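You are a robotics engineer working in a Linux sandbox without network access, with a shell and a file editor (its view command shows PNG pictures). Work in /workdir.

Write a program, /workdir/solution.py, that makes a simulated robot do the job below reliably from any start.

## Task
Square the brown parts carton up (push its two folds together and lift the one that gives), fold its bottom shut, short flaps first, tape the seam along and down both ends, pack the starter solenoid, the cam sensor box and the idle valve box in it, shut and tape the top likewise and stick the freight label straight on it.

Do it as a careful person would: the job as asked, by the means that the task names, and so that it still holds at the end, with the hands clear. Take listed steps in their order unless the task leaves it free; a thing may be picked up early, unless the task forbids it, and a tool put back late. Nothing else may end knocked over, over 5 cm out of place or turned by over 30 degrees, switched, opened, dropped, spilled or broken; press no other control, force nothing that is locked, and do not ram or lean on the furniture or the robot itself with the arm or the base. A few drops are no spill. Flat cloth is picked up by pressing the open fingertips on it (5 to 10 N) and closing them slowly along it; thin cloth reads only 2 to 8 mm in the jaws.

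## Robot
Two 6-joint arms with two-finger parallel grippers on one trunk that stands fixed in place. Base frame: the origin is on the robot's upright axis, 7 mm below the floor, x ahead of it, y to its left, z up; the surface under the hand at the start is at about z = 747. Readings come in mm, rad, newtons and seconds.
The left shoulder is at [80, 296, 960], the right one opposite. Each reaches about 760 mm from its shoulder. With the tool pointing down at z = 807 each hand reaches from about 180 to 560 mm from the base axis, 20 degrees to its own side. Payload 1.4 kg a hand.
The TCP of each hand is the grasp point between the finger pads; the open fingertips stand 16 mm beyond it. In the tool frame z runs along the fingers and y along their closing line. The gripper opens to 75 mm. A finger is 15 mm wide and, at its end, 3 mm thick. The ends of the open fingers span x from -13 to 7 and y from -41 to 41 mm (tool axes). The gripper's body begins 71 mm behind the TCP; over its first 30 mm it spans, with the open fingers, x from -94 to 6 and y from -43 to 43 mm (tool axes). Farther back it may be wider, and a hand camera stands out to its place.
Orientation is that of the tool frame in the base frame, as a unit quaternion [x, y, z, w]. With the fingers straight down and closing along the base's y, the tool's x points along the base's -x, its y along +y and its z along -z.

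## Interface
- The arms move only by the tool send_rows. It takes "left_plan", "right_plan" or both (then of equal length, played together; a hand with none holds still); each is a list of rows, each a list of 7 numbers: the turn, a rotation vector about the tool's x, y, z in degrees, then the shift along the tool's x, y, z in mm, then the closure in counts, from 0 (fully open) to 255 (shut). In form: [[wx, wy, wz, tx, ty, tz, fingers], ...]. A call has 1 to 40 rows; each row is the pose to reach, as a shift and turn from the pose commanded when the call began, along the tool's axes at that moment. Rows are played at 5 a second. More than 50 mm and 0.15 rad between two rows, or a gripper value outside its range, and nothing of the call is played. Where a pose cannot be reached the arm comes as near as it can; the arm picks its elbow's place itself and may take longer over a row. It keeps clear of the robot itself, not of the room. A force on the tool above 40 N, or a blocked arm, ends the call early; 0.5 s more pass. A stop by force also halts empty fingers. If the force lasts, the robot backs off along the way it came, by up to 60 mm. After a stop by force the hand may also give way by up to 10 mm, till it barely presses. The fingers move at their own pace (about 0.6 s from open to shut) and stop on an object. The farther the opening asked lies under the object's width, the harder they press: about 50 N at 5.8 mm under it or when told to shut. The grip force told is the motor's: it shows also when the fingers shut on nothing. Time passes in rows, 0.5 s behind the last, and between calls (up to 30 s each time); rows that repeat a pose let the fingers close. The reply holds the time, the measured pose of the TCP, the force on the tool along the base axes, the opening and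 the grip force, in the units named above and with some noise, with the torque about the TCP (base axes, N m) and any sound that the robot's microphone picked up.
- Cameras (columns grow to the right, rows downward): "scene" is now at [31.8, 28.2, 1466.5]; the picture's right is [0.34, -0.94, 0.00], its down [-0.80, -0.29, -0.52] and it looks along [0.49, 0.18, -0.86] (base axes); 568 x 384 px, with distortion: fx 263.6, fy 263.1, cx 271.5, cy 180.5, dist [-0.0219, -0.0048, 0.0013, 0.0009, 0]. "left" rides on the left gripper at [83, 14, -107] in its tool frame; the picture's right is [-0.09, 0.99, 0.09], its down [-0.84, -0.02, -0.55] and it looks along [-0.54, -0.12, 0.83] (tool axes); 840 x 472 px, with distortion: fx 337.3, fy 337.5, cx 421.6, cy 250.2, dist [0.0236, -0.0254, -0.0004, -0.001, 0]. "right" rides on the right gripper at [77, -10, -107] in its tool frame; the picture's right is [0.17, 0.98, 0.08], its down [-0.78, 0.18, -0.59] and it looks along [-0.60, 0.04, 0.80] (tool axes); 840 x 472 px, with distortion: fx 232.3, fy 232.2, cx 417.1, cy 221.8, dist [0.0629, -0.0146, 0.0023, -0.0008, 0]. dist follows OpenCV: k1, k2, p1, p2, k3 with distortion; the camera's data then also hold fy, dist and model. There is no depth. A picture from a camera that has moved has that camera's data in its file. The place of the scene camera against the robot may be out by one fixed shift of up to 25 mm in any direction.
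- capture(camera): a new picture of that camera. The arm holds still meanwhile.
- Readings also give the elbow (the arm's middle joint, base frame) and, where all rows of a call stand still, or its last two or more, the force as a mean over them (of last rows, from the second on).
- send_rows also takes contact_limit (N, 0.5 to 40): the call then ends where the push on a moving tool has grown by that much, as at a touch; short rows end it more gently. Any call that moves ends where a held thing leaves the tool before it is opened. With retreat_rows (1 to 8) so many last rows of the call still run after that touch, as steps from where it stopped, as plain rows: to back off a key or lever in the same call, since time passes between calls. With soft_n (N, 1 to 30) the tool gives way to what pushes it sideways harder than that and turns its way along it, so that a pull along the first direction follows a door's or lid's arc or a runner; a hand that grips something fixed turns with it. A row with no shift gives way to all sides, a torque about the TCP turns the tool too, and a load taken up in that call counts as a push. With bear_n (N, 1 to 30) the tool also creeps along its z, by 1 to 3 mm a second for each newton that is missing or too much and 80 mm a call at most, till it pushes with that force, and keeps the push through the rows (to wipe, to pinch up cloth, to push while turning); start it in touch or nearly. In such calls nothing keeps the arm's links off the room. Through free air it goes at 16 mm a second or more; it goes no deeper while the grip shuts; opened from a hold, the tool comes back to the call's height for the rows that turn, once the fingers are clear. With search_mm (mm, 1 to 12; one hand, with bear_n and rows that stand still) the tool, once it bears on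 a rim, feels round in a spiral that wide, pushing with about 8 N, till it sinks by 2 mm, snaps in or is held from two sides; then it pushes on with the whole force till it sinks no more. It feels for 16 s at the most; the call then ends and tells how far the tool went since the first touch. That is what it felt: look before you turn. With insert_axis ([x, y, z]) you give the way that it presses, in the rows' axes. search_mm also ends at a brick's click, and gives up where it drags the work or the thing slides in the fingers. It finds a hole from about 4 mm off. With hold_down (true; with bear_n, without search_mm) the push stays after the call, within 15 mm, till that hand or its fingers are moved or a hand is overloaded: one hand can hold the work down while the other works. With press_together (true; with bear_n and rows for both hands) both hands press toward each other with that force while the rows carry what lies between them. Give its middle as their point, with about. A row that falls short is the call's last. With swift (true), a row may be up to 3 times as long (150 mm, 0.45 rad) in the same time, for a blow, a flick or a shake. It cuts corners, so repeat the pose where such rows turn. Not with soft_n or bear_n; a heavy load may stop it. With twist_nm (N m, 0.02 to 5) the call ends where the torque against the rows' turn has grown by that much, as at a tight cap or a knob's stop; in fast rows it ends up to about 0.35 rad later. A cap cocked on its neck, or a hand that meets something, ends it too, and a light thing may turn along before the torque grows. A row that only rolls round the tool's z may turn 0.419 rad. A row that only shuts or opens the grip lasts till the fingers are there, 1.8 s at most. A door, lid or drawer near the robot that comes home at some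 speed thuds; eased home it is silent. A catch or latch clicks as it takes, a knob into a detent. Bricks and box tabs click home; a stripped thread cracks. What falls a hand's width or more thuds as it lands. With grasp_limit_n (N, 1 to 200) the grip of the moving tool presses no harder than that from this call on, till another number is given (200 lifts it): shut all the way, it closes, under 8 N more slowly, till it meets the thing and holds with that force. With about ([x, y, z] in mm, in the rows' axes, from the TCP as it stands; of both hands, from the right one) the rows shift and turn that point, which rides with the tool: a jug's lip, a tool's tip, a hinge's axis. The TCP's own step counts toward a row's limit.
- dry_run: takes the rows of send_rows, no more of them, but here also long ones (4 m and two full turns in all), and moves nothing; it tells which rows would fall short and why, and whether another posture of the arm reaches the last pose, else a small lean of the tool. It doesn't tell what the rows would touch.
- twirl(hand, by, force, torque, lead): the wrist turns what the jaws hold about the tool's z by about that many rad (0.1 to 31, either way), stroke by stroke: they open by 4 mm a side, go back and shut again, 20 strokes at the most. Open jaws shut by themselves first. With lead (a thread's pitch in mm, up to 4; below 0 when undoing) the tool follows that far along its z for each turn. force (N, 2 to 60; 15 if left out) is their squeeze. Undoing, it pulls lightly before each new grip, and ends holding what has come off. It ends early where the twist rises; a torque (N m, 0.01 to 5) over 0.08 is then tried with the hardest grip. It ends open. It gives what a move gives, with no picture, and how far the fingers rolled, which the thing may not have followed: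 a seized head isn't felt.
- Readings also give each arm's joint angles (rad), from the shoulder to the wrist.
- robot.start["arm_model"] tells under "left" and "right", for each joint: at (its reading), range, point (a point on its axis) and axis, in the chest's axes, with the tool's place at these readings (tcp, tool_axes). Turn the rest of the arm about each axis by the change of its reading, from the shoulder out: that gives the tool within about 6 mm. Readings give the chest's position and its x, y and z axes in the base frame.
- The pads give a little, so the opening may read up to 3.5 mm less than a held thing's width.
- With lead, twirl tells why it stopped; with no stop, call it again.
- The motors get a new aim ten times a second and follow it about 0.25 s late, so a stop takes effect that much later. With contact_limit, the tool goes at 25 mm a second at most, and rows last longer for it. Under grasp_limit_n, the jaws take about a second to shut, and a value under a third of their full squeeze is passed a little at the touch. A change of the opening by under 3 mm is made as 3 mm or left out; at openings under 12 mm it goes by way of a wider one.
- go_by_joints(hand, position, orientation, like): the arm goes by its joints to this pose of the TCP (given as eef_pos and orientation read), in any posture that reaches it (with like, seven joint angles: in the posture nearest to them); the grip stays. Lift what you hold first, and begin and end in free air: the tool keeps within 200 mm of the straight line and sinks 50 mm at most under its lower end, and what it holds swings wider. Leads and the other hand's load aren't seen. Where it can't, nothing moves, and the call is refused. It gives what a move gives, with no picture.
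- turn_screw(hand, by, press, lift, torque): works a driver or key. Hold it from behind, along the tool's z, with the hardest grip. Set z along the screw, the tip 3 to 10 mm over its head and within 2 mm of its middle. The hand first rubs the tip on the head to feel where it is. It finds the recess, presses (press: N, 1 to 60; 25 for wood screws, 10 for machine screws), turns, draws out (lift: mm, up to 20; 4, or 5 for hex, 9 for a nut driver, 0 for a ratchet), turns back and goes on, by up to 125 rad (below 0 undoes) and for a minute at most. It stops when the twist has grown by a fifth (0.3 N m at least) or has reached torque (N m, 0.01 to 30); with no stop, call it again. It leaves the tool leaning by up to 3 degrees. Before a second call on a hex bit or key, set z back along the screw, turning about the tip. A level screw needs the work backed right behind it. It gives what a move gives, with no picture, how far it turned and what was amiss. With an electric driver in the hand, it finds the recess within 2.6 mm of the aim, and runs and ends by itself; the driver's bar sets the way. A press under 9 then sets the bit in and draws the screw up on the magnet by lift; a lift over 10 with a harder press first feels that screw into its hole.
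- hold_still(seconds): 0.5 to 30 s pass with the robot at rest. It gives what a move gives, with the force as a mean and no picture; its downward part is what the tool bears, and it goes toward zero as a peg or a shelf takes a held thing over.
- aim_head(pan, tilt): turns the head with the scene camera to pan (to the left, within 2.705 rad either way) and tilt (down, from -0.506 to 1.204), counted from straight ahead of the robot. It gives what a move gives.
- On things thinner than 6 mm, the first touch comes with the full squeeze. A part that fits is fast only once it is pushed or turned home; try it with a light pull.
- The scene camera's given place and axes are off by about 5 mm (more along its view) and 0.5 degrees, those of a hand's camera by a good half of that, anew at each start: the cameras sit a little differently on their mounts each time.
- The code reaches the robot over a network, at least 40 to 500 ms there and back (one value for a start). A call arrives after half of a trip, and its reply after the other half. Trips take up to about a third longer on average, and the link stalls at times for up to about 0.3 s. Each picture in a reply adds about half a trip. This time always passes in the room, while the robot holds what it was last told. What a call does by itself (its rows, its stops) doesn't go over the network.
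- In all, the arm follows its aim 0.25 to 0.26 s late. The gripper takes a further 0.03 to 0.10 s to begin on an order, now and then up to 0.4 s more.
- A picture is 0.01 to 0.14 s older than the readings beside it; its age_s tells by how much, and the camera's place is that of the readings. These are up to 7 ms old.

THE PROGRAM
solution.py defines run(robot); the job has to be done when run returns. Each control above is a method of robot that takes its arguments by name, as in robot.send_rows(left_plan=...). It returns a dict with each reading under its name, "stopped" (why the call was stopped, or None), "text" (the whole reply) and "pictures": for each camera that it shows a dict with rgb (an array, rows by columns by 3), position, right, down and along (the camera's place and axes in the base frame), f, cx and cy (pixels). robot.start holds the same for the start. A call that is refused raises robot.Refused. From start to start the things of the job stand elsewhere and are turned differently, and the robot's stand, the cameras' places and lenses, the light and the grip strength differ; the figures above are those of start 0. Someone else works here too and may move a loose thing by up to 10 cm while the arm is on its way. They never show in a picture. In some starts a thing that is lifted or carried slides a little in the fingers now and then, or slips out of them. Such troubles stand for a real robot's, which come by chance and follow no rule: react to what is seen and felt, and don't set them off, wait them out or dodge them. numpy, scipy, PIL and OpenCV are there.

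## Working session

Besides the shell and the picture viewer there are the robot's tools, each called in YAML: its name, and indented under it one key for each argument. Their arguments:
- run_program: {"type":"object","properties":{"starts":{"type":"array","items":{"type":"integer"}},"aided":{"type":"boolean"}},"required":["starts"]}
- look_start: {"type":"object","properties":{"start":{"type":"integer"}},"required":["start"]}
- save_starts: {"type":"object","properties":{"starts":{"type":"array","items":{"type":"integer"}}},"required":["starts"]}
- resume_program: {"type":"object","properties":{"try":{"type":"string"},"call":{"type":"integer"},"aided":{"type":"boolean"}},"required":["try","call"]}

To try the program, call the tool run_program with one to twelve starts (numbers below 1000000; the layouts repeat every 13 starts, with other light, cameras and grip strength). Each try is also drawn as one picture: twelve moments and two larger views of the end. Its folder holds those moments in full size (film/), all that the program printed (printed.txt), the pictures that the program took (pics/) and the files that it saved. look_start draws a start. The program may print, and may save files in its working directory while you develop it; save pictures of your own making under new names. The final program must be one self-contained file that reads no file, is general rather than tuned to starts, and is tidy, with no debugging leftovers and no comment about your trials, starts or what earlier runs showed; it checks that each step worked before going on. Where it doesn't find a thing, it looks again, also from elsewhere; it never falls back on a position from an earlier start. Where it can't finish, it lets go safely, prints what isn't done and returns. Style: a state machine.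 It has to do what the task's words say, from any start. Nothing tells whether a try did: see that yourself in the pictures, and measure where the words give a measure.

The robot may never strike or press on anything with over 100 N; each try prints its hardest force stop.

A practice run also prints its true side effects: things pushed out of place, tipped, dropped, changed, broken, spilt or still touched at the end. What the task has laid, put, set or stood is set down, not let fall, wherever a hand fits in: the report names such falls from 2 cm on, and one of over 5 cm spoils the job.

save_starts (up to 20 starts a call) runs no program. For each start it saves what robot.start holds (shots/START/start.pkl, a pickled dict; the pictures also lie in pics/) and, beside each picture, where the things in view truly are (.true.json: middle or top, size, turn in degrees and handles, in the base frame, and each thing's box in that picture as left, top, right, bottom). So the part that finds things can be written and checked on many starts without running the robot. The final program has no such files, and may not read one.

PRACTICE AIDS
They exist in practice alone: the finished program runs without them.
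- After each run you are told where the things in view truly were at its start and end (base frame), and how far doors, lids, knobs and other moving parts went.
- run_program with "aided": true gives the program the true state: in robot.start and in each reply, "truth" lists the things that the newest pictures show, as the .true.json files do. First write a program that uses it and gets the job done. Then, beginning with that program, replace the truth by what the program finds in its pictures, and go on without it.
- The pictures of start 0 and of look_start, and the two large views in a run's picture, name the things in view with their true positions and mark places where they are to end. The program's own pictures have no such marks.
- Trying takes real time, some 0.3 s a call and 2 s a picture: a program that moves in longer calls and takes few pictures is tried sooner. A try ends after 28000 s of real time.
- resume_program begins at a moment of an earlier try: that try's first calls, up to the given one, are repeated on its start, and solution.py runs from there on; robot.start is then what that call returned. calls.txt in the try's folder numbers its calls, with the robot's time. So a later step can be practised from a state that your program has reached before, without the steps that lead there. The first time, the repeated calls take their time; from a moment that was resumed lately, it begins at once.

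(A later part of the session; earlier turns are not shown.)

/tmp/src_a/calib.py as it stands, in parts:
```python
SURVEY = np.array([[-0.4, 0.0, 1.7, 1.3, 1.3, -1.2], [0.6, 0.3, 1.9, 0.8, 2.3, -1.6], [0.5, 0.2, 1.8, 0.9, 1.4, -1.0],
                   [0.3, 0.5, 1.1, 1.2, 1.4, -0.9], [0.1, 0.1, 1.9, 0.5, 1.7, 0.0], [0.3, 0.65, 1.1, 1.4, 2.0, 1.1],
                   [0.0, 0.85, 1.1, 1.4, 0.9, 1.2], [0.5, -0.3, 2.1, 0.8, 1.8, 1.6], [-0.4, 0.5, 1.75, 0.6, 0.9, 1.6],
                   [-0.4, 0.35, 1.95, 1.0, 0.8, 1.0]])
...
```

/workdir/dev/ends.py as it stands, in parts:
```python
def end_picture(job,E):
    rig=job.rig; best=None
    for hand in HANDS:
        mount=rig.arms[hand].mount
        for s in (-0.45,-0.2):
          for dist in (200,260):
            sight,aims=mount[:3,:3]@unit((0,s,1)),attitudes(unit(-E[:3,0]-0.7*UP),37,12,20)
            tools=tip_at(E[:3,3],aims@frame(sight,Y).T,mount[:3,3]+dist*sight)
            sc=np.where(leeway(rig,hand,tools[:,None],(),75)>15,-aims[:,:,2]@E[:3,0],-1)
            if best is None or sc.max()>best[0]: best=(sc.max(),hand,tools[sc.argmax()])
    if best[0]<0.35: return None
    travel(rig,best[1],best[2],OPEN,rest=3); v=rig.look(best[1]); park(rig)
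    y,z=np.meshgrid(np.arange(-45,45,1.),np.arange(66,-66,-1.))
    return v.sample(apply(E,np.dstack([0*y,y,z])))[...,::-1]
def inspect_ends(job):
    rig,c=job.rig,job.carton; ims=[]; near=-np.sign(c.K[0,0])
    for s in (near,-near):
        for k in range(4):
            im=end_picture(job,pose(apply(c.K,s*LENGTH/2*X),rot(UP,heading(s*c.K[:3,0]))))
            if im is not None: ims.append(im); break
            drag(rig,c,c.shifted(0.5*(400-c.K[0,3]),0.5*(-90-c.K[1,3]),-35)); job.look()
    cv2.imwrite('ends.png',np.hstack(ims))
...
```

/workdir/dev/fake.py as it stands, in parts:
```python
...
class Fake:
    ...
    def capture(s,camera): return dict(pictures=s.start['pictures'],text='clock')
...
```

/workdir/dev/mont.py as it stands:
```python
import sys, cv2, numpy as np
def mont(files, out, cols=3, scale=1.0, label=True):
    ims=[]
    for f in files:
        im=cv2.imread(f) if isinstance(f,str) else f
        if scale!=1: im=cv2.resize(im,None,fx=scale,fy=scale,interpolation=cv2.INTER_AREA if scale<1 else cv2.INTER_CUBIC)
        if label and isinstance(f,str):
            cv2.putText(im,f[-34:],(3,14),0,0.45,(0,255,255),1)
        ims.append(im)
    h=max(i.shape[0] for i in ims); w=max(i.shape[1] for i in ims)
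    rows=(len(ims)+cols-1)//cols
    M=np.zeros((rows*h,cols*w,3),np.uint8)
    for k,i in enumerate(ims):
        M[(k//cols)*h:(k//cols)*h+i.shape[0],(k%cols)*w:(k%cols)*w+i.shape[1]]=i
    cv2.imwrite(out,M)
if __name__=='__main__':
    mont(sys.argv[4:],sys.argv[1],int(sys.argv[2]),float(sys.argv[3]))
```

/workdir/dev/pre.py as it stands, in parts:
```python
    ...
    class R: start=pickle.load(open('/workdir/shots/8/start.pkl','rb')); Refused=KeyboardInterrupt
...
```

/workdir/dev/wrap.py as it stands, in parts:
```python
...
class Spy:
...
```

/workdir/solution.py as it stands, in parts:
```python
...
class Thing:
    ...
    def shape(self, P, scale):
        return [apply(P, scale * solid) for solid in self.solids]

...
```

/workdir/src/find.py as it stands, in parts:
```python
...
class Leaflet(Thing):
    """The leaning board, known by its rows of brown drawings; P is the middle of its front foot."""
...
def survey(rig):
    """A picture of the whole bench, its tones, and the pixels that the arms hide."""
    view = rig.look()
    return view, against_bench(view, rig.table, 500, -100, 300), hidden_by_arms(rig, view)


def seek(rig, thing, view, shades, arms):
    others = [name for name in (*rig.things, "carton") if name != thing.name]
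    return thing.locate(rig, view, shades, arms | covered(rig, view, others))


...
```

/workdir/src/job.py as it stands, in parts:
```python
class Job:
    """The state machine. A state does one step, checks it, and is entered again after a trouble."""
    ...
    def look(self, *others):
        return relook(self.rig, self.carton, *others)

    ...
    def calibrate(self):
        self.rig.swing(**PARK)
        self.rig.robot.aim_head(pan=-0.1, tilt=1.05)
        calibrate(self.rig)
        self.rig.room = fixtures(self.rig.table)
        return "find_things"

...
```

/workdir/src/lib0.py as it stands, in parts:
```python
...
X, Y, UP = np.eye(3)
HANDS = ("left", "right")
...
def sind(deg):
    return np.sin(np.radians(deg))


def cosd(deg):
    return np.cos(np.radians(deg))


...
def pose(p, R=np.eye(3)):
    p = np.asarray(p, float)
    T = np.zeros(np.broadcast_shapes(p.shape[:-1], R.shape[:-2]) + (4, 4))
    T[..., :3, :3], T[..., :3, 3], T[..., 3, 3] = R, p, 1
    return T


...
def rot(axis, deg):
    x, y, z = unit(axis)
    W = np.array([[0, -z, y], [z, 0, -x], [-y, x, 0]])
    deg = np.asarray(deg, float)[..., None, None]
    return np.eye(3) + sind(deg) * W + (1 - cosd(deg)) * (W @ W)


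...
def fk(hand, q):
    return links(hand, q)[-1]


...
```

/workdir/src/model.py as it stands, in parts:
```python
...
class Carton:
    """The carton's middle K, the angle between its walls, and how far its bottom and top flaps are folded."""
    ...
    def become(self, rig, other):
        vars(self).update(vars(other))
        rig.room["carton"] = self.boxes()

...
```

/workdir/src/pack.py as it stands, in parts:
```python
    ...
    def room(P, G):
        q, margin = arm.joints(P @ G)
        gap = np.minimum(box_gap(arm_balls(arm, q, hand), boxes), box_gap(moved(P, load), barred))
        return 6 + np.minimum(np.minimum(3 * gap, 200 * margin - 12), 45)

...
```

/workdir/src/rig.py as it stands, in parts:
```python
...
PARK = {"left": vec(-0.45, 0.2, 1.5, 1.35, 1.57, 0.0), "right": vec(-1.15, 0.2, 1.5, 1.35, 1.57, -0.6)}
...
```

```bash
cd /workdir && cat > dev/insp.py <<'EOF'
def run(robot):
    global SPY,JOB
    SPY=Spy(robot); s=dict(SPY.hold_still(seconds=0.5)); s['pictures']={h:SPY.capture(camera=h)['pictures'][h] for h in (*HANDS,'scene')}
    SPY.start=s; job=JOB=Job(SPY); rig=job.rig
    job.calibrate()
    t=SPY.truth['carton']; a=t['yaw']; R=np.array([[cosd(a),sind(a),0],[sind(a),-cosd(a),0],[0,0,-1]])
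    job.carton=Carton(pose([*(np.array(t['centre'])+81.5*R[:,1])[:2],rig.table+52.2],R),90,(90,)*4,(90,)*4); job.carton.become(rig,job.carton)
    sight=survey(rig)
    for thing in (Leaflet(),job.gun): seek(rig,thing,*sight)
    f=SPY.truth.get('label feeder')
    if f: rig.room['feeder']=[(pose(f['centre'],rot(UP,f['yaw'])),(125,125,78))]
    job.look(); inspect_ends(job)
EOF
python3 - <<'EOF'
exec(open('/workdir/dev/pre.py').read())
for h in HANDS:
    Q=np.vstack([PARK[h],SURVEY,PARK[h]]); print(h,min(fk(h,q)[2,3] for a,b in zip(Q,Q[1:]) for q in np.linspace(a,b,9)))
EOF
sed -i 's/np.arange(-45,45,1.),np.arange(66,-66,-1.)/np.arange(-60,60,.5),np.arange(80,-70,-.5)/' dev/ends.py; ./mk dev/ends.py dev/insp.py
```

```text
left 912.3168020770939
right 912.3168020770939
```

resume_program:
  try: "135_start177"
  call: 549
  aided: true

```text
start 177: the program ran to its end; ended at 1466 s after 57 calls; force stops 0; side effects: none; picture: runs/136_start177/film.png
truly, at the start (base frame, mm): brown parts carton middle [378.0, -123.0, 734.0], turned -96.0 degrees; starter solenoid middle [320.0, 281.0, 756.0], turned 68.0 degrees; brown parts carton inside top [334.0, -118.0, 816.0], turned -96.0 degrees; cam sensor box middle [309.0, 148.0, 752.0], turned 46.0 degrees; idle valve box middle [412.0, 137.0, 757.0], turned 110.0 degrees; freight label middle [549.0, 137.0, 808.0], turned -69.0 degrees; brown parts carton left bottom flap middle [295.0, -79.0, 741.0], turned to 0.0 degrees (shut 90.0, open 0.0); brown parts carton front bottom flap middle [287.0, -113.0, 734.0], turned to 0.0 degrees (shut 90.0, open 0.0); brown parts carton left wall middle [382.0, -88.0, 741.0], turned to 2.0 degrees (shut 90.0, open 0.0); brown parts carton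 back bottom flap middle [271.0, -272.0, 744.0], turned to 0.0 degrees (shut 90.0, open 0.0); brown parts carton left top flap middle [469.0, -97.0, 741.0], turned to 0.0 degrees (shut 90.0, open 0.0); brown parts carton back wall middle [362.0, -282.0, 744.0], turned to 178.0 degrees (shut 90.0, open 0.0); label feeder middle [574.0, 146.0, 770.0], turned -69.0 degrees; brown parts carton front top flap middle [469.0, -132.0, 734.0], turned to 0.0 degrees (shut 90.0, open 0.0); brown parts carton back top flap middle [453.0, -291.0, 744.0], turned to 0.0 degrees (shut 90.0, open 0.0)
truly, at the end (base frame, mm): brown parts carton middle [492.0, -97.0, 785.0], turned -46.0 degrees; brown parts carton inside top [434.0, -155.0, 740.0], turned -46.0 degrees; freight label middle [412.0, -183.0, 837.0], turned -135.0 degrees; red tape gun middle [464.0, -464.0, 761.0], turned -19.0 degrees; label feeder middle [574.0, 146.0, 770.0], turned -69.0 degrees
truly, parts that move: brown parts carton left bottom flap turns from 90 (shut) to 0 (open) degrees: 0 at the start, -5.8 to 154.9 on the way, 89.7 at the end; brown parts carton front bottom flap turns from 90 (shut) to 0 (open) degrees: 0 at the start, 0 to 90.3 on the way, 90 at the end; brown parts carton left wall turns from 90 (shut) to 0 (open) degrees: 2 at the start, 2 to 135 on the way, 87.6 at the end; brown parts carton back bottom flap turns from 90 (shut) to 0 (open) degrees: 0 at the start, -2.4 to 90.3 on the way, 90 at the end; brown parts carton left top flap turns from 90 (shut) to 0 (open) degrees: 0 at the start, -1.2 to 113.6 on the way, 89.9 at the end; brown parts carton back wall turns from 90 (shut) to 0 (open) degrees: 178 at the start, 45 to 178 on the way, 92.4 at the end; brown parts carton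 front top flap turns from 90 (shut) to 0 (open) degrees: 0 at the start, -1.1 to 90.3 on the way, 90.2 at the end; brown parts carton back top flap turns from 90 (shut) to 0 (open) degrees: 0 at the start, -0.8 to 90.3 on the way, 90.2 at the end
```

```bash
cd /workdir; D=runs/136_start177; tail -12 $D/log.txt | cut -c1-150; ls $D $D/pics | grep png | tail -14 | tr '\n' ' '
```

```text
50  locate leaflet [696 -256 3] 1.0 0.19 T[776 -247 865 -92 0]
50  locate gun [474 -468 -19] 1.0 0.94 T[464 -464 761 -19 0]
51  seen 0 [451 -160 -46] d [18 -6 0] 90 [90 90 90 90] [83] |  |[492 -97 785] y-46 t90
640_right.png 642_right.png 644_right.png 646_right.png 648_right.png 650_right.png 652_right.png 654_right.png 656_right.png 659_right.png 661_scene.png 662_scene.png 664_left.png 667_right.png 
```

```bash
cd /workdir; cp dev/solution_135.py solution.py; D=runs/136_start177; ls $D | grep -v pkl | tr '\n' ' '; python3 - <<'EOF'
import cv2,numpy as np
D='/workdir/runs/136_start177/pics/'
a=cv2.imread(D+'664_left.png'); b=cv2.imread(D+'667_right.png')
im=np.hstack([cv2.resize(a[:340,200:640],None,fx=1.6,fy=1.6,interpolation=cv2.INTER_CUBIC),cv2.resize(b[20:270,250:590],(740,544),interpolation=cv2.INTER_CUBIC)])
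cv2.imwrite('/tmp/a.png',(255*(im/255.)**0.75).astype(np.uint8))
EOF
```

```text
calls.txt ends.png film film.png log.txt moves.txt pics printed.txt solution.py standoff.txt 
```

View /tmp/a.png

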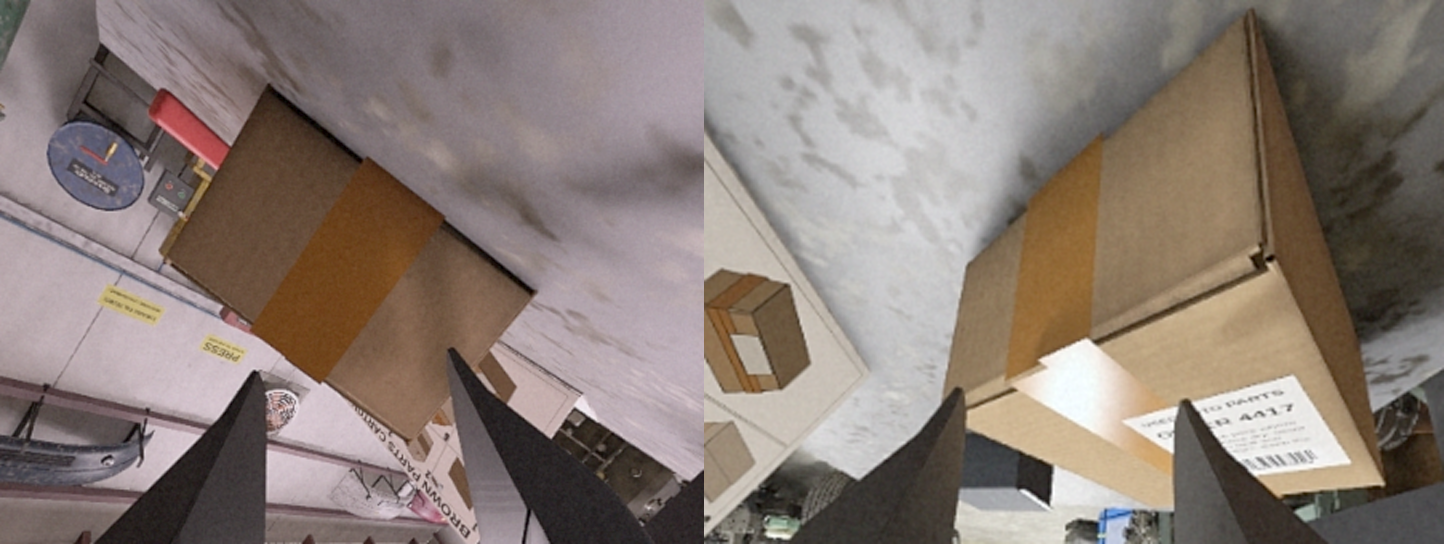

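```bash
cd /workdir && ./mk dev/ends.py dev/insp.py
```

```text
(no output)
```

resume_program:
  try: "135_start175"
  call: 471
  aided: true

```text
start 175: the program ran to its end; ended at 1312 s after 57 calls; force stops 0; side effects: none; picture: runs/137_start175/film.png
truly, at the start (base frame, mm): starter solenoid middle [554.0, 126.0, 767.0], turned 176.0 degrees; brown parts carton inside top [459.0, -88.0, 828.0], turned -112.0 degrees; cam sensor box middle [575.0, 363.0, 765.0], turned -165.0 degrees; idle valve box middle [439.0, 149.0, 770.0], turned -160.0 degrees; freight label middle [680.0, 131.0, 819.0], turned -93.0 degrees; brown parts carton back bottom flap middle [356.0, -220.0, 755.0], turned to 0.0 degrees (shut 90.0, open 0.0); brown parts carton right bottom flap middle [347.0, -254.0, 749.0], turned to -0.0 degrees (shut 90.0, open 0.0); brown parts carton front bottom flap middle [415.0, -71.0, 746.0], turned to 0.0 degrees (shut 90.0, open 0.0); brown parts carton left bottom flap middle [432.0, -40.0, 753.0], turned to 0.0 degrees (shut 90.0, open 0.0); brown parts carton back wall middle [441.0, -253.0, 755.0], turned to 178.0 degrees (shut 90.0, open 0.0); brown parts carton left wall middle [513.0, -72.0, 753.0], turned to 2.0 degrees (shut 90.0, open 0.0); brown parts carton back top flap middle [526.0, -287.0, 755.0], turned to 0.0 degrees (shut 90.0, open 0.0); brown parts carton front top flap middle [585.0, -139.0, 746.0], turned to 0.0 degrees (shut 90.0, open 0.0); brown parts carton left top flap middle [594.0, -104.0, 753.0], turned to 0.0 degrees (shut 90.0, open 0.0)
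truly, at the end (base frame, mm): brown parts carton middle [584.0, -67.0, 796.0], turned -41.0 degrees; freight label middle [512.0, -156.0, 849.0], turned -130.0 degrees
truly, parts that move: brown parts carton back bottom flap turns from 90 (shut) to 0 (open) degrees: 0 at the start, -2.3 to 90.3 on the way, 90 at the end; brown parts carton right bottom flap turns from 90 (shut) to 0 (open) degrees: -0 at the start, -0 to 153.7 on the way, 89.7 at the end; brown parts carton front bottom flap turns from 90 (shut) to 0 (open) degrees: 0 at the start, 0 to 90.3 on the way, 90 at the end; brown parts carton left bottom flap turns from 90 (shut) to 0 (open) degrees: 0 at the start, -5.6 to 156.2 on the way, 89.7 at the end; brown parts carton back wall turns from 90 (shut) to 0 (open) degrees: 178 at the start, 45 to 178 on the way, 90.7 at the end; brown parts carton left wall turns from 90 (shut) to 0 (open) degrees: 2 at the start, 2 to 135 on the way, 89.3 at the end; brown parts carton back top flap turns from 90 (shut) to 0 (open) degrees: 0 at the start, -2.9 to 90.3 on the way, 90.2 at the end; brown parts carton front top flap turns from 90 (shut) to 0 (open) degrees: 0 at the start, -0.3 to 90.3 on the way, 90.2 at the end
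```

resume_program:
  try: "135_start171"
  call: 577
  aided: true

```text
start 171: the program ran to its end; ended at 1582 s after 57 calls; force stops 0; side effects: none; picture: runs/138_start171/film.png
truly, at the start (base frame, mm): brown parts carton middle [365.0, -111.0, 748.0], turned -109.0 degrees; starter solenoid middle [512.0, 120.0, 770.0], turned -110.0 degrees; brown parts carton inside top [323.0, -96.0, 830.0], turned -109.0 degrees; cam sensor box middle [597.0, 25.0, 766.0], turned 97.0 degrees; idle valve box middle [606.0, 248.0, 771.0], turned -39.0 degrees; freight label middle [737.0, -60.0, 822.0], turned -138.0 degrees; brown parts carton back bottom flap middle [227.0, -233.0, 758.0], turned to 0.0 degrees (shut 90.0, open 0.0); brown parts carton back wall middle [313.0, -262.0, 758.0], turned to 178.0 degrees (shut 90.0, open 0.0); brown parts carton front bottom flap middle [278.0, -81.0, 748.0], turned to 0.0 degrees (shut 90.0, open 0.0); brown parts carton left bottom flap middle [293.0, -49.0, 755.0], turned to 0.0 degrees (shut 90.0, open 0.0); brown parts carton left wall middle [376.0, -78.0, 755.0], turned to 2.0 degrees (shut 90.0, open 0.0); brown parts carton back top flap middle [400.0, -292.0, 758.0], turned to 0.0 degrees (shut 90.0, open 0.0); brown parts carton front top flap middle [451.0, -140.0, 748.0], turned to 0.0 degrees (shut 90.0, open 0.0); brown parts carton left top flap middle [459.0, -106.0, 755.0], turned to 0.0 degrees (shut 90.0, open 0.0); red tape gun middle [241.0, -475.0, 776.0], turned 2.0 degrees
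truly, at the end (base frame, mm): brown parts carton middle [520.0, -98.0, 799.0], turned -43.0 degrees; freight label middle [438.0, -185.0, 851.0], turned -132.0 degrees; red tape gun middle [238.0, -478.0, 776.0], turned 1.0 degrees
truly, parts that move: brown parts carton back bottom flap turns from 90 (shut) to 0 (open) degrees: 0 at the start, -6.5 to 90.3 on the way, 90 at the end; brown parts carton back wall turns from 90 (shut) to 0 (open) degrees: 178 at the start, 45 to 178 on the way, 90.7 at the end; brown parts carton front bottom flap turns from 90 (shut) to 0 (open) degrees: 0 at the start, -5.9 to 90.3 on the way, 90 at the end; brown parts carton left bottom flap turns from 90 (shut) to 0 (open) degrees: 0 at the start, -7.4 to 156.7 on the way, 89.7 at the end; brown parts carton left wall turns from 90 (shut) to 0 (open) degrees: 2 at the start, 2 to 135 on the way, 89.3 at the end; brown parts carton back top flap turns from 90 (shut) to 0 (open) degrees: 0 at the start, -1.9 to 90.3 on the way, 90.2 at the end; brown parts carton front top flap turns from 90 (shut) to 0 (open) degrees: 0 at the start, -3.5 to 90.3 on the way, 90.2 at the end; brown parts carton left top flap turns from 90 (shut) to 0 (open) degrees: 0 at the start, -3.7 to 113.8 on the way, 89.9 at the end
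```

resume_program:
  try: "135_start173"
  call: 495
  aided: true

```text
start 173: the program ran to its end; ended at 1497 s after 65 calls; force stops 0; side effects: none; picture: runs/139_start173/film.png
truly, at the start (base frame, mm): brown parts carton middle [457.0, -135.0, 747.0], turned -73.0 degrees; starter solenoid middle [523.0, 266.0, 768.0], turned 67.0 degrees; brown parts carton inside top [414.0, -147.0, 828.0], turned -73.0 degrees; cam sensor box middle [398.0, 67.0, 767.0], turned -36.0 degrees; idle valve box middle [515.0, 100.0, 772.0], turned -178.0 degrees; freight label middle [692.0, 113.0, 820.0], turned -83.0 degrees; brown parts carton front bottom flap middle [369.0, -161.0, 747.0], turned to 0.0 degrees (shut 90.0, open 0.0); brown parts carton left bottom flap middle [363.0, -126.0, 753.0], turned to 0.0 degrees (shut 90.0, open 0.0); brown parts carton back bottom flap middle [415.0, -314.0, 756.0], turned to 0.0 degrees (shut 90.0, open 0.0); brown parts carton left wall middle [447.0, -101.0, 753.0], turned to 2.0 degrees (shut 90.0, open 0.0); brown parts carton back wall middle [502.0, -288.0, 756.0], turned to 178.0 degrees (shut 90.0, open 0.0); brown parts carton left top flap middle [530.0, -76.0, 753.0], turned to 0.0 degrees (shut 90.0, open 0.0); brown parts carton front top flap middle [544.0, -109.0, 747.0], turned to 0.0 degrees (shut 90.0, open 0.0); brown parts carton back top flap middle [590.0, -262.0, 756.0], turned to 0.0 degrees (shut 90.0, open 0.0)
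truly, at the end (base frame, mm): brown parts carton middle [584.0, -30.0, 797.0], turned -45.0 degrees; brown parts carton inside top [526.0, -88.0, 753.0], turned -45.0 degrees; freight label middle [507.0, -115.0, 850.0], turned -134.0 degrees
truly, parts that move: brown parts carton front bottom flap turns from 90 (shut) to 0 (open) degrees: 0 at the start, -2.8 to 90.3 on the way, 90 at the end; brown parts carton left bottom flap turns from 90 (shut) to 0 (open) degrees: 0 at the start, -5.6 to 155.1 on the way, 89.7 at the end; brown parts carton back bottom flap turns from 90 (shut) to 0 (open) degrees: 0 at the start, -2.7 to 90.3 on the way, 90 at the end; brown parts carton left wall turns from 90 (shut) to 0 (open) degrees: 2 at the start, 2 to 135 on the way, 89.2 at the end; brown parts carton back wall turns from 90 (shut) to 0 (open) degrees: 178 at the start, 45 to 178 on the way, 90.8 at the end; brown parts carton left top flap turns from 90 (shut) to 0 (open) degrees: 0 at the start, -0.8 to 115.6 on the way, 89.9 at the end; brown parts carton front top flap turns from 90 (shut) to 0 (open) degrees: 0 at the start, 0 to 90.3 on the way, 90.2 at the end; brown parts carton back top flap turns from 90 (shut) to 0 (open) degrees: 0 at the start, -3 to 90.3 on the way, 90.2 at the end
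```

resume_program:
  try: "135_start172"
  call: 456
  aided: true

```text
start 172: the program ran to its end; ended at 1262 s after 57 calls; force stops 0; side effects: none; picture: runs/140_start172/film.png
truly, at the start (base frame, mm): brown parts carton middle [473.0, -12.0, 749.0], turned -85.0 degrees; starter solenoid middle [269.0, 169.0, 771.0], turned -92.0 degrees; brown parts carton inside top [429.0, -16.0, 830.0], turned -85.0 degrees; cam sensor box middle [403.0, 209.0, 767.0], turned -46.0 degrees; idle valve box middle [433.0, 325.0, 772.0], turned -55.0 degrees; freight label middle [591.0, 174.0, 822.0], turned -100.0 degrees; brown parts carton front bottom flap middle [382.0, -20.0, 749.0], turned to 0.0 degrees (shut 90.0, open 0.0); brown parts carton left bottom flap middle [383.0, 15.0, 755.0], turned to 0.0 degrees (shut 90.0, open 0.0); brown parts carton back bottom flap middle [397.0, -179.0, 758.0], turned to 0.0 degrees (shut 90.0, open 0.0); brown parts carton left wall middle [470.0, 23.0, 755.0], turned to 2.0 degrees (shut 90.0, open 0.0); brown parts carton back wall middle [488.0, -171.0, 758.0], turned to 178.0 degrees (shut 90.0, open 0.0); label feeder middle [617.0, 170.0, 784.0], turned -100.0 degrees; brown parts carton left top flap middle [557.0, 31.0, 755.0], turned to 0.0 degrees (shut 90.0, open 0.0); brown parts carton front top flap middle [564.0, -3.0, 749.0], turned to 0.0 degrees (shut 90.0, open 0.0); brown parts carton back top flap middle [579.0, -163.0, 758.0], turned to 0.0 degrees (shut 90.0, open 0.0)
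truly, at the end (base frame, mm): brown parts carton middle [533.0, -69.0, 799.0], turned -40.0 degrees; freight label middle [461.0, -162.0, 852.0], turned -130.0 degrees; red tape gun middle [464.0, -455.0, 776.0], turned 56.0 degrees; label feeder middle [617.0, 170.0, 784.0], turned -100.0 degrees
truly, parts that move: brown parts carton front bottom flap turns from 90 (shut) to 0 (open) degrees: 0 at the start, 0 to 90.3 on the way, 90 at the end; brown parts carton left bottom flap turns from 90 (shut) to 0 (open) degrees: 0 at the start, -5.5 to 157.4 on the way, 89.7 at the end; brown parts carton back bottom flap turns from 90 (shut) to 0 (open) degrees: 0 at the start, -2.4 to 90.3 on the way, 90 at the end; brown parts carton left wall turns from 90 (shut) to 0 (open) degrees: 2 at the start, 2 to 135 on the way, 89.1 at the end; brown parts carton back wall turns from 90 (shut) to 0 (open) degrees: 178 at the start, 45 to 178 on the way, 90.9 at the end; brown parts carton left top flap turns from 90 (shut) to 0 (open) degrees: 0 at the start, -1.7 to 110.5 on the way, 89.9 at the end; brown parts carton front top flap turns from 90 (shut) to 0 (open) degrees: 0 at the start, 0 to 90.3 on the way, 90.2 at the end; brown parts carton back top flap turns from 90 (shut) to 0 (open) degrees: 0 at the start, -1.6 to 90.3 on the way, 90.2 at the end
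```

resume_program:
  try: "135_start174"
  call: 464
  aided: true

```text
start 174: the program ran to its end; ended at 1321 s after 65 calls; force stops 0; side effects: none; picture: runs/141_start174/film.png
truly, at the start (base frame, mm): brown parts carton middle [499.0, -122.0, 735.0], turned -95.0 degrees; starter solenoid middle [384.0, 223.0, 757.0], turned 78.0 degrees; brown parts carton inside top [454.0, -118.0, 816.0], turned -95.0 degrees; cam sensor box middle [529.0, 245.0, 752.0], turned 124.0 degrees; idle valve box middle [516.0, 104.0, 756.0], turned 44.0 degrees; freight label middle [635.0, 148.0, 808.0], turned -95.0 degrees; brown parts carton left bottom flap middle [414.0, -80.0, 741.0], turned to 0.0 degrees (shut 90.0, open 0.0); brown parts carton front bottom flap middle [407.0, -115.0, 735.0], turned to 0.0 degrees (shut 90.0, open 0.0); brown parts carton back bottom flap middle [395.0, -274.0, 744.0], turned to 0.0 degrees (shut 90.0, open 0.0); brown parts carton left wall middle [501.0, -87.0, 741.0], turned to 2.0 degrees (shut 90.0, open 0.0); brown parts carton back wall middle [486.0, -281.0, 744.0], turned to 178.0 degrees (shut 90.0, open 0.0); brown parts carton left top flap middle [588.0, -94.0, 741.0], turned to 0.0 degrees (shut 90.0, open 0.0); brown parts carton front top flap middle [590.0, -129.0, 735.0], turned to 0.0 degrees (shut 90.0, open 0.0)
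truly, at the end (base frame, mm): brown parts carton middle [554.0, -39.0, 785.0], turned -59.0 degrees; freight label middle [458.0, -100.0, 838.0], turned -150.0 degrees; red tape gun middle [479.0, -533.0, 762.0], turned -40.0 degrees
truly, parts that move: brown parts carton left bottom flap turns from 90 (shut) to 0 (open) degrees: 0 at the start, -5.6 to 154.6 on the way, 89.7 at the end; brown parts carton front bottom flap turns from 90 (shut) to 0 (open) degrees: 0 at the start, 0 to 90.3 on the way, 90 at the end; brown parts carton back bottom flap turns from 90 (shut) to 0 (open) degrees: 0 at the start, -2.3 to 90.3 on the way, 90 at the end; brown parts carton left wall turns from 90 (shut) to 0 (open) degrees: 2 at the start, 2 to 135 on the way, 89.1 at the end; brown parts carton back wall turns from 90 (shut) to 0 (open) degrees: 178 at the start, 45 to 178 on the way, 90.9 at the end; brown parts carton left top flap turns from 90 (shut) to 0 (open) degrees: 0 at the start, -2.1 to 111.8 on the way, 89.9 at the end; brown parts carton front top flap turns from 90 (shut) to 0 (open) degrees: 0 at the start, -0.1 to 90.3 on the way, 90.2 at the end; brown parts carton back top flap turns from 90 (shut) to 0 (open) degrees: 0 at the start, -1.8 to 90.3 on the way, 90.2 at the end
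```

```bash
cd /workdir; cp dev/solution_135.py solution.py; cat > dev/inspsheet.py <<'EOF'
import cv2,glob,numpy as np
ims=[]
for f in sorted((f for f in glob.glob('/workdir/runs/1*_start*/ends.png') if int(f.split('/')[3][:3])>135),key=lambda f:f.split('start')[1]):
    a=cv2.imread(f); a=np.pad(a,((0,4),(0,490-a.shape[1]),(0,0))); a=cv2.resize((255*(a/255.)**0.75).astype(np.uint8),None,fx=.8,fy=.8,interpolation=cv2.INTER_AREA)
    cv2.putText(a,f.split('start')[1][:3],(2,18),0,0.6,(0,0,255),2); ims.append(a)
while len(ims)%3: ims.append(ims[0]*0)
cv2.imwrite('/tmp/a.png',np.vstack([np.hstack(ims[k:k+3]) for k in range(0,len(ims),3)]))
EOF
python3 dev/inspsheet.py
```

```text
(no output)
```

View /tmp/a.png

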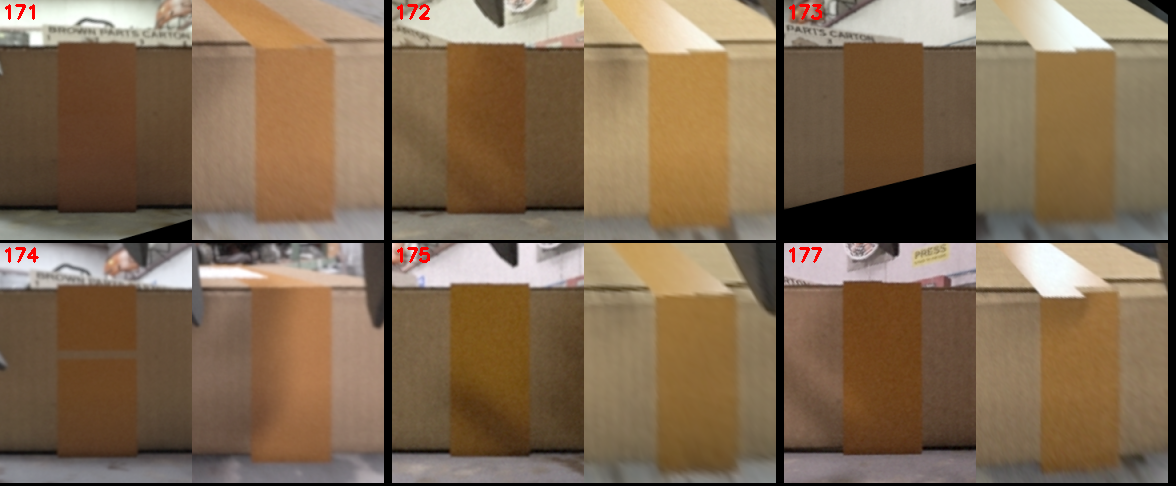

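```bash
cd /workdir && cmp solution.py dev/solution_135.py && echo same; cat mk; echo ----; cat dev/ends.py; echo ----; cat dev/insp.py; echo ----; cat dev/inspsheet.py; ls -d */ | head -30
```

```text
same
#!/usr/bin/env python3
"""mk [final] [ck.pkl] [X=val ...] [extra.py]"""
import sys,base64
M='lib0 vis0 rig calib model plan see find fold tape turn pack top label job'.split()
s='\n\n'.join(open(f'/workdir/src/{m}.py').read().strip('\n')+'\n' for m in M)
if 'final' not in sys.argv:
    s+='\n\n'+open('/workdir/dev/wrap.py').read()
    for a in sys.argv[1:]:
        if a.endswith('.pkl'): s+='CK=%r\n'%base64.b64encode(open(a,'rb').read()).decode()
        elif a.endswith('.py'): s+=open(a).read()
        else: k,v=a.split('='); s+=f'{k}={v if v.isdigit() else repr(v)}\n'
open('/workdir/solution.py','w').write(s); compile(s,'solution.py','exec')
----
def end_picture(job,E):
    rig=job.rig; best=None
    for hand in HANDS:
        mount=rig.arms[hand].mount
        for s in (-0.45,-0.2):
          for dist in (200,260):
            sight,aims=mount[:3,:3]@unit((0,s,1)),attitudes(unit(-E[:3,0]-0.7*UP),37,12,20)
            tools=tip_at(E[:3,3],aims@frame(sight,Y).T,mount[:3,3]+dist*sight)
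            sc=np.where(leeway(rig,hand,tools[:,None],(),75)>15,-aims[:,:,2]@E[:3,0],-1)
            if best is None or sc.max()>best[0]: best=(sc.max(),hand,tools[sc.argmax()])
    if best[0]<0.35: return None
    travel(rig,best[1],best[2],OPEN,rest=3); v=rig.look(best[1]); park(rig)
    y,z=np.meshgrid(np.arange(-60,60,.5),np.arange(80,-70,-.5))
    return v.sample(apply(E,np.dstack([0*y,y,z])))[...,::-1]
def inspect_ends(job):
    rig,c=job.rig,job.carton; ims=[]; near=-np.sign(c.K[0,0])
    for s in (near,-near):
        for k in range(4):
            im=end_picture(job,pose(apply(c.K,s*LENGTH/2*X),rot(UP,heading(s*c.K[:3,0]))))
            if im is not None: ims.append(im); break
            drag(rig,c,c.shifted(0.5*(400-c.K[0,3]),0.5*(-90-c.K[1,3]),-35)); job.look()
    cv2.imwrite('ends.png',np.hstack(ims))
def main(job):
    if 'CK' in globals(): job.look()
    job.run()
    if job.state=='done':
        log('INSPECT',SPY.n)
        with suppress(Failed): inspect_ends(job)
----
def run(robot):
    global SPY,JOB
    SPY=Spy(robot); s=dict(SPY.hold_still(seconds=0.5)); s['pictures']={h:SPY.capture(camera=h)['pictures'][h] for h in (*HANDS,'scene')}
    SPY.start=s; job=JOB=Job(SPY); rig=job.rig
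    job.calibrate()
    t=SPY.truth['carton']; a=t['yaw']; R=np.array([[cosd(a),sind(a),0],[sind(a),-cosd(a),0],[0,0,-1]])
    job.carton=Carton(pose([*(np.array(t['centre'])+81.5*R[:,1])[:2],rig.table+52.2],R),90,(90,)*4,(90,)*4); job.carton.become(rig,job.carton)
    sight=survey(rig)
    for thing in (Leaflet(),job.gun): seek(rig,thing,*sight)
    f=SPY.truth.get('label feeder')
    if f: rig.room['feeder']=[(pose(f['centre'],rot(UP,f['yaw'])),(125,125,78))]
    job.look(); inspect_ends(job)
----
import cv2,glob,numpy as np
ims=[]
for f in sorted((f for f in glob.glob('/workdir/runs/1*_start*/ends.png') if int(f.split('/')[3][:3])>135),key=lambda f:f.split('start')[1]):
    a=cv2.imread(f); a=np.pad(a,((0,4),(0,490-a.shape[1]),(0,0))); a=cv2.resize((255*(a/255.)**0.75).astype(np.uint8),None,fx=.8,fy=.8,interpolation=cv2.INTER_AREA)
    cv2.putText(a,f.split('start')[1][:3],(2,18),0,0.6,(0,0,255),2); ims.append(a)
while len(ims)%3: ims.append(ims[0]*0)
cv2.imwrite('/tmp/a.png',np.vstack([np.hstack(ims[k:k+3]) for k in range(0,len(ims),3)]))
dev/
pics/
runs/
shots/
src/
start0/
```

```bash
cd /workdir && ./mk dev/ends.py dev/insp.py && ls runs | tail -20
```

```text
133_start167
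134_start160
135_start170
135_start171
135_start172
135_start173
135_start174
135_start175
135_start176
135_start177
135_start178
135_start179
135_start180
135_start181
136_start177
137_start175
138_start171
139_start173
140_start172
141_start174
```

resume_program:
  try: "135_start170"
  call: 482
  aided: true

```text
start 170: the program ran to its end; ended at 1378 s after 65 calls; force stops 0; side effects: none; picture: runs/142_start170/film.png
truly, at the start (base frame, mm): brown parts carton middle [507.0, -181.0, 739.0], turned -121.0 degrees; starter solenoid middle [403.0, 139.0, 761.0], turned -6.0 degrees; brown parts carton inside top [469.0, -158.0, 821.0], turned -121.0 degrees; cam sensor box middle [401.0, 310.0, 757.0], turned 66.0 degrees; idle valve box middle [541.0, 74.0, 762.0], turned 10.0 degrees; freight label middle [493.0, 260.0, 812.0], turned -98.0 degrees; brown parts carton front bottom flap middle [429.0, -134.0, 739.0], turned to 0.0 degrees (shut 90.0, open 0.0); brown parts carton back bottom flap middle [347.0, -272.0, 748.0], turned to 0.0 degrees (shut 90.0, open 0.0); brown parts carton left bottom flap middle [450.0, -106.0, 746.0], turned to 0.0 degrees (shut 90.0, open 0.0); brown parts carton right bottom flap middle [333.0, -304.0, 742.0], turned to -0.0 degrees (shut 90.0, open 0.0); brown parts carton back wall middle [426.0, -318.0, 748.0], turned to 178.0 degrees (shut 90.0, open 0.0); brown parts carton left wall middle [525.0, -151.0, 746.0], turned to 2.0 degrees (shut 90.0, open 0.0); brown parts carton front top flap middle [586.0, -228.0, 739.0], turned to 0.0 degrees (shut 90.0, open 0.0); brown parts carton left top flap middle [601.0, -195.0, 746.0], turned to 0.0 degrees (shut 90.0, open 0.0);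 brown parts carton back top flap middle [504.0, -365.0, 748.0], turned to 0.0 degrees (shut 90.0, open 0.0); label feeder middle [518.0, 257.0, 775.0], turned -98.0 degrees
truly, at the end (base frame, mm): brown parts carton middle [568.0, -94.0, 790.0], turned -49.0 degrees; freight label middle [536.0, -129.0, 842.0], turned -138.0 degrees; label feeder middle [518.0, 257.0, 775.0], turned -98.0 degrees; red tape gun middle [413.0, -533.0, 766.0], turned 17.0 degrees
truly, parts that move: brown parts carton front bottom flap turns from 90 (shut) to 0 (open) degrees: 0 at the start, 0 to 90.3 on the way, 90 at the end; brown parts carton back bottom flap turns from 90 (shut) to 0 (open) degrees: 0 at the start, -2.4 to 90.3 on the way, 90 at the end; brown parts carton left bottom flap turns from 90 (shut) to 0 (open) degrees: 0 at the start, -5.6 to 154.3 on the way, 89.7 at the end; brown parts carton right bottom flap turns from 90 (shut) to 0 (open) degrees: -0 at the start, -0.2 to 153.4 on the way, 89.7 at the end; brown parts carton back wall turns from 90 (shut) to 0 (open) degrees: 178 at the start, 45 to 178 on the way, 90.8 at the end; brown parts carton left wall turns from 90 (shut) to 0 (open) degrees: 2 at the start, 2 to 135 on the way, 89.2 at the end; brown parts carton front top flap turns from 90 (shut) to 0 (open) degrees: 0 at the start, -1.3 to 90.3 on the way, 90.2 at the end; brown parts carton left top flap turns from 90 (shut) to 0 (open) degrees: 0 at the start, -1.3 to 114.9 on the way, 89.9 at the end
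```

resume_program:
  try: "135_start176"
  call: 474
  aided: true

```text
start 176: the program ran to its end; ended at 1338 s after 65 calls; force stops 0; side effects: none; picture: runs/143_start176/film.png
truly, at the start (base frame, mm): brown parts carton middle [504.0, -144.0, 750.0], turned -112.0 degrees; starter solenoid middle [422.0, 299.0, 772.0], turned 122.0 degrees; brown parts carton inside top [463.0, -127.0, 831.0], turned -112.0 degrees; cam sensor box middle [339.0, 111.0, 769.0], turned 102.0 degrees; idle valve box middle [445.0, 78.0, 774.0], turned -4.0 degrees; freight label middle [569.0, 213.0, 823.0], turned -103.0 degrees; brown parts carton back bottom flap middle [360.0, -258.0, 759.0], turned to 0.0 degrees (shut 90.0, open 0.0); brown parts carton front bottom flap middle [420.0, -110.0, 750.0], turned to 0.0 degrees (shut 90.0, open 0.0); brown parts carton left bottom flap middle [436.0, -79.0, 756.0], turned to 0.0 degrees (shut 90.0, open 0.0); brown parts carton right bottom flap middle [351.0, -292.0, 753.0], turned to -0.0 degrees (shut 90.0, open 0.0); brown parts carton back wall middle [445.0, -292.0, 759.0], turned to 178.0 degrees (shut 90.0, open 0.0); brown parts carton left wall middle [517.0, -111.0, 756.0], turned to 2.0 degrees (shut 90.0, open 0.0); brown parts carton back top flap middle [530.0, -326.0, 759.0], turned to 0.0 degrees (shut 90.0, open 0.0); brown parts carton front top flap middle [589.0, -178.0, 750.0], turned to 0.0 degrees (shut 90.0, open 0.0); brown parts carton left top flap middle [599.0, -144.0, 756.0], turned to 0.0 degrees (shut 90.0, open 0.0); red tape gun middle [454.0, -516.0, 777.0], turned 42.0 degrees
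truly, at the end (base frame, mm): brown parts carton middle [538.0, -82.0, 800.0], turned -65.0 degrees; freight label middle [432.0, -137.0, 853.0], turned -155.0 degrees; red tape gun middle [455.0, -516.0, 777.0], turned 43.0 degrees; label feeder middle [594.0, 207.0, 785.0], turned -103.0 degrees
truly, parts that move: brown parts carton back bottom flap turns from 90 (shut) to 0 (open) degrees: 0 at the start, -2.6 to 90.3 on the way, 90 at the end; brown parts carton front bottom flap turns from 90 (shut) to 0 (open) degrees: 0 at the start, 0 to 90.3 on the way, 90 at the end; brown parts carton left bottom flap turns from 90 (shut) to 0 (open) degrees: 0 at the start, -5.7 to 156.2 on the way, 89.7 at the end; brown parts carton right bottom flap turns from 90 (shut) to 0 (open) degrees: -0 at the start, -0 to 154 on the way, 89.7 at the end; brown parts carton back wall turns from 90 (shut) to 0 (open) degrees: 178 at the start, 45 to 178 on the way, 90.8 at the end; brown parts carton left wall turns from 90 (shut) to 0 (open) degrees: 2 at the start, 2 to 135 on the way, 89.2 at the end; brown parts carton back top flap turns from 90 (shut) to 0 (open) degrees: 0 at the start, -1.8 to 90.3 on the way, 90.2 at the end; brown parts carton front top flap turns from 90 (shut) to 0 (open) degrees: 0 at the start, 0 to 90.3 on the way, 90.2 at the end
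```

resume_program:
  try: "135_start178"
  call: 476
  aided: true

```text
start 178: the program ran to its end; ended at 1557 s after 65 calls; force stops 0; side effects: none; picture: runs/144_start178/film.png
truly, at the start (base frame, mm): brown parts carton middle [380.0, -138.0, 751.0], turned -95.0 degrees; starter solenoid middle [358.0, 230.0, 772.0], turned -124.0 degrees; brown parts carton inside top [336.0, -134.0, 832.0], turned -95.0 degrees; cam sensor box middle [284.0, 118.0, 770.0], turned 133.0 degrees; idle valve box middle [368.0, 32.0, 776.0], turned 108.0 degrees; freight label middle [517.0, 132.0, 824.0], turned -95.0 degrees; brown parts carton front bottom flap middle [289.0, -130.0, 751.0], turned to 0.0 degrees (shut 90.0, open 0.0); brown parts carton left bottom flap middle [296.0, -96.0, 757.0], turned to 0.0 degrees (shut 90.0, open 0.0); brown parts carton back bottom flap middle [276.0, -290.0, 760.0], turned to 0.0 degrees (shut 90.0, open 0.0); brown parts carton left wall middle [383.0, -103.0, 757.0], turned to 2.0 degrees (shut 90.0, open 0.0); brown parts carton back wall middle [367.0, -297.0, 760.0], turned to 178.0 degrees (shut 90.0, open 0.0); brown parts carton left top flap middle [470.0, -110.0, 757.0], turned to 0.0 degrees (shut 90.0, open 0.0); brown parts carton front top flap middle [471.0, -145.0, 751.0], turned to 0.0 degrees (shut 90.0, open 0.0); brown parts carton back top flap middle [458.0, -304.0, 760.0], turned to 0.0 degrees (shut 90.0, open 0.0); label feeder middle [543.0, 130.0, 786.0], turned -95.0 degrees
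truly, at the end (base frame, mm): brown parts carton middle [525.0, -69.0, 801.0], turned -61.0 degrees; freight label middle [424.0, -129.0, 854.0], turned -152.0 degrees; red tape gun middle [371.0, -542.0, 778.0], turned 1.0 degrees; label feeder middle [543.0, 130.0, 786.0], turned -95.0 degrees
truly, parts that move: brown parts carton front bottom flap turns from 90 (shut) to 0 (open) degrees: 0 at the start, 0 to 90.3 on the way, 90 at the end; brown parts carton left bottom flap turns from 90 (shut) to 0 (open) degrees: 0 at the start, -5.6 to 156.5 on the way, 89.7 at the end; brown parts carton back bottom flap turns from 90 (shut) to 0 (open) degrees: 0 at the start, -2.1 to 90.3 on the way, 90 at the end; brown parts carton left wall turns from 90 (shut) to 0 (open) degrees: 2 at the start, 2 to 135 on the way, 89 at the end; brown parts carton back wall turns from 90 (shut) to 0 (open) degrees: 178 at the start, 45 to 178 on the way, 91 at the end; brown parts carton left top flap turns from 90 (shut) to 0 (open) degrees: 0 at the start, -0.5 to 115.1 on the way, 89.9 at the end; brown parts carton front top flap turns from 90 (shut) to 0 (open) degrees: 0 at the start, -2.9 to 90.3 on the way, 90.2 at the end; brown parts carton back top flap turns from 90 (shut) to 0 (open) degrees: 0 at the start, -2.5 to 90.3 on the way, 90.2 at the end
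```

resume_program:
  try: "135_start179"
  call: 489
  aided: true

```text
start 179: the program ran to its end; ended at 1369 s after 65 calls; force stops 0; side effects: none; picture: runs/145_start179/film.png
truly, at the start (base frame, mm): brown parts carton middle [407.0, 10.0, 745.0], turned -108.0 degrees; starter solenoid middle [401.0, 238.0, 767.0], turned -20.0 degrees; brown parts carton inside top [364.0, 24.0, 827.0], turned -108.0 degrees; cam sensor box middle [281.0, 241.0, 763.0], turned 118.0 degrees; idle valve box middle [336.0, 362.0, 768.0], turned -166.0 degrees; freight label middle [487.0, 390.0, 819.0], turned -82.0 degrees; brown parts carton back bottom flap middle [271.0, -114.0, 755.0], turned to 0.0 degrees (shut 90.0, open 0.0); brown parts carton front bottom flap middle [320.0, 38.0, 745.0], turned to 0.0 degrees (shut 90.0, open 0.0); brown parts carton left bottom flap middle [334.0, 70.0, 752.0], turned to 0.0 degrees (shut 90.0, open 0.0); brown parts carton back wall middle [358.0, -142.0, 755.0], turned to 178.0 degrees (shut 90.0, open 0.0); brown parts carton left wall middle [417.0, 43.0, 752.0], turned to 2.0 degrees (shut 90.0, open 0.0); label feeder middle [512.0, 394.0, 781.0], turned -82.0 degrees; brown parts carton back top flap middle [444.0, -170.0, 755.0], turned to 0.0 degrees (shut 90.0, open 0.0); brown parts carton front top flap middle [494.0, -18.0, 745.0], turned to 0.0 degrees (shut 90.0, open 0.0); brown parts carton left top flap middle [501.0, 16.0, 752.0], turned to 0.0 degrees (shut 90.0, open 0.0)
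truly, at the end (base frame, mm): brown parts carton middle [540.0, -103.0, 796.0], turned -73.0 degrees; freight label middle [498.0, -118.0, 848.0], turned -162.0 degrees; label feeder middle [512.0, 394.0, 781.0], turned -82.0 degrees
truly, parts that move: brown parts carton back bottom flap turns from 90 (shut) to 0 (open) degrees: 0 at the start, -2.1 to 90.3 on the way, 90 at the end; brown parts carton front bottom flap turns from 90 (shut) to 0 (open) degrees: 0 at the start, 0 to 90.3 on the way, 90 at the end; brown parts carton left bottom flap turns from 90 (shut) to 0 (open) degrees: 0 at the start, -6 to 154.3 on the way, 89.7 at the end; brown parts carton back wall turns from 90 (shut) to 0 (open) degrees: 178 at the start, 45 to 178 on the way, 90.7 at the end; brown parts carton left wall turns from 90 (shut) to 0 (open) degrees: 2 at the start, 2 to 135 on the way, 89.3 at the end; brown parts carton back top flap turns from 90 (shut) to 0 (open) degrees: 0 at the start, -2.4 to 90.3 on the way, 90.2 at the end; brown parts carton front top flap turns from 90 (shut) to 0 (open) degrees: 0 at the start, 0 to 90.3 on the way, 90.2 at the end; brown parts carton left top flap turns from 90 (shut) to 0 (open) degrees: 0 at the start, -0.7 to 115.8 on the way, 89.9 at the end
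```

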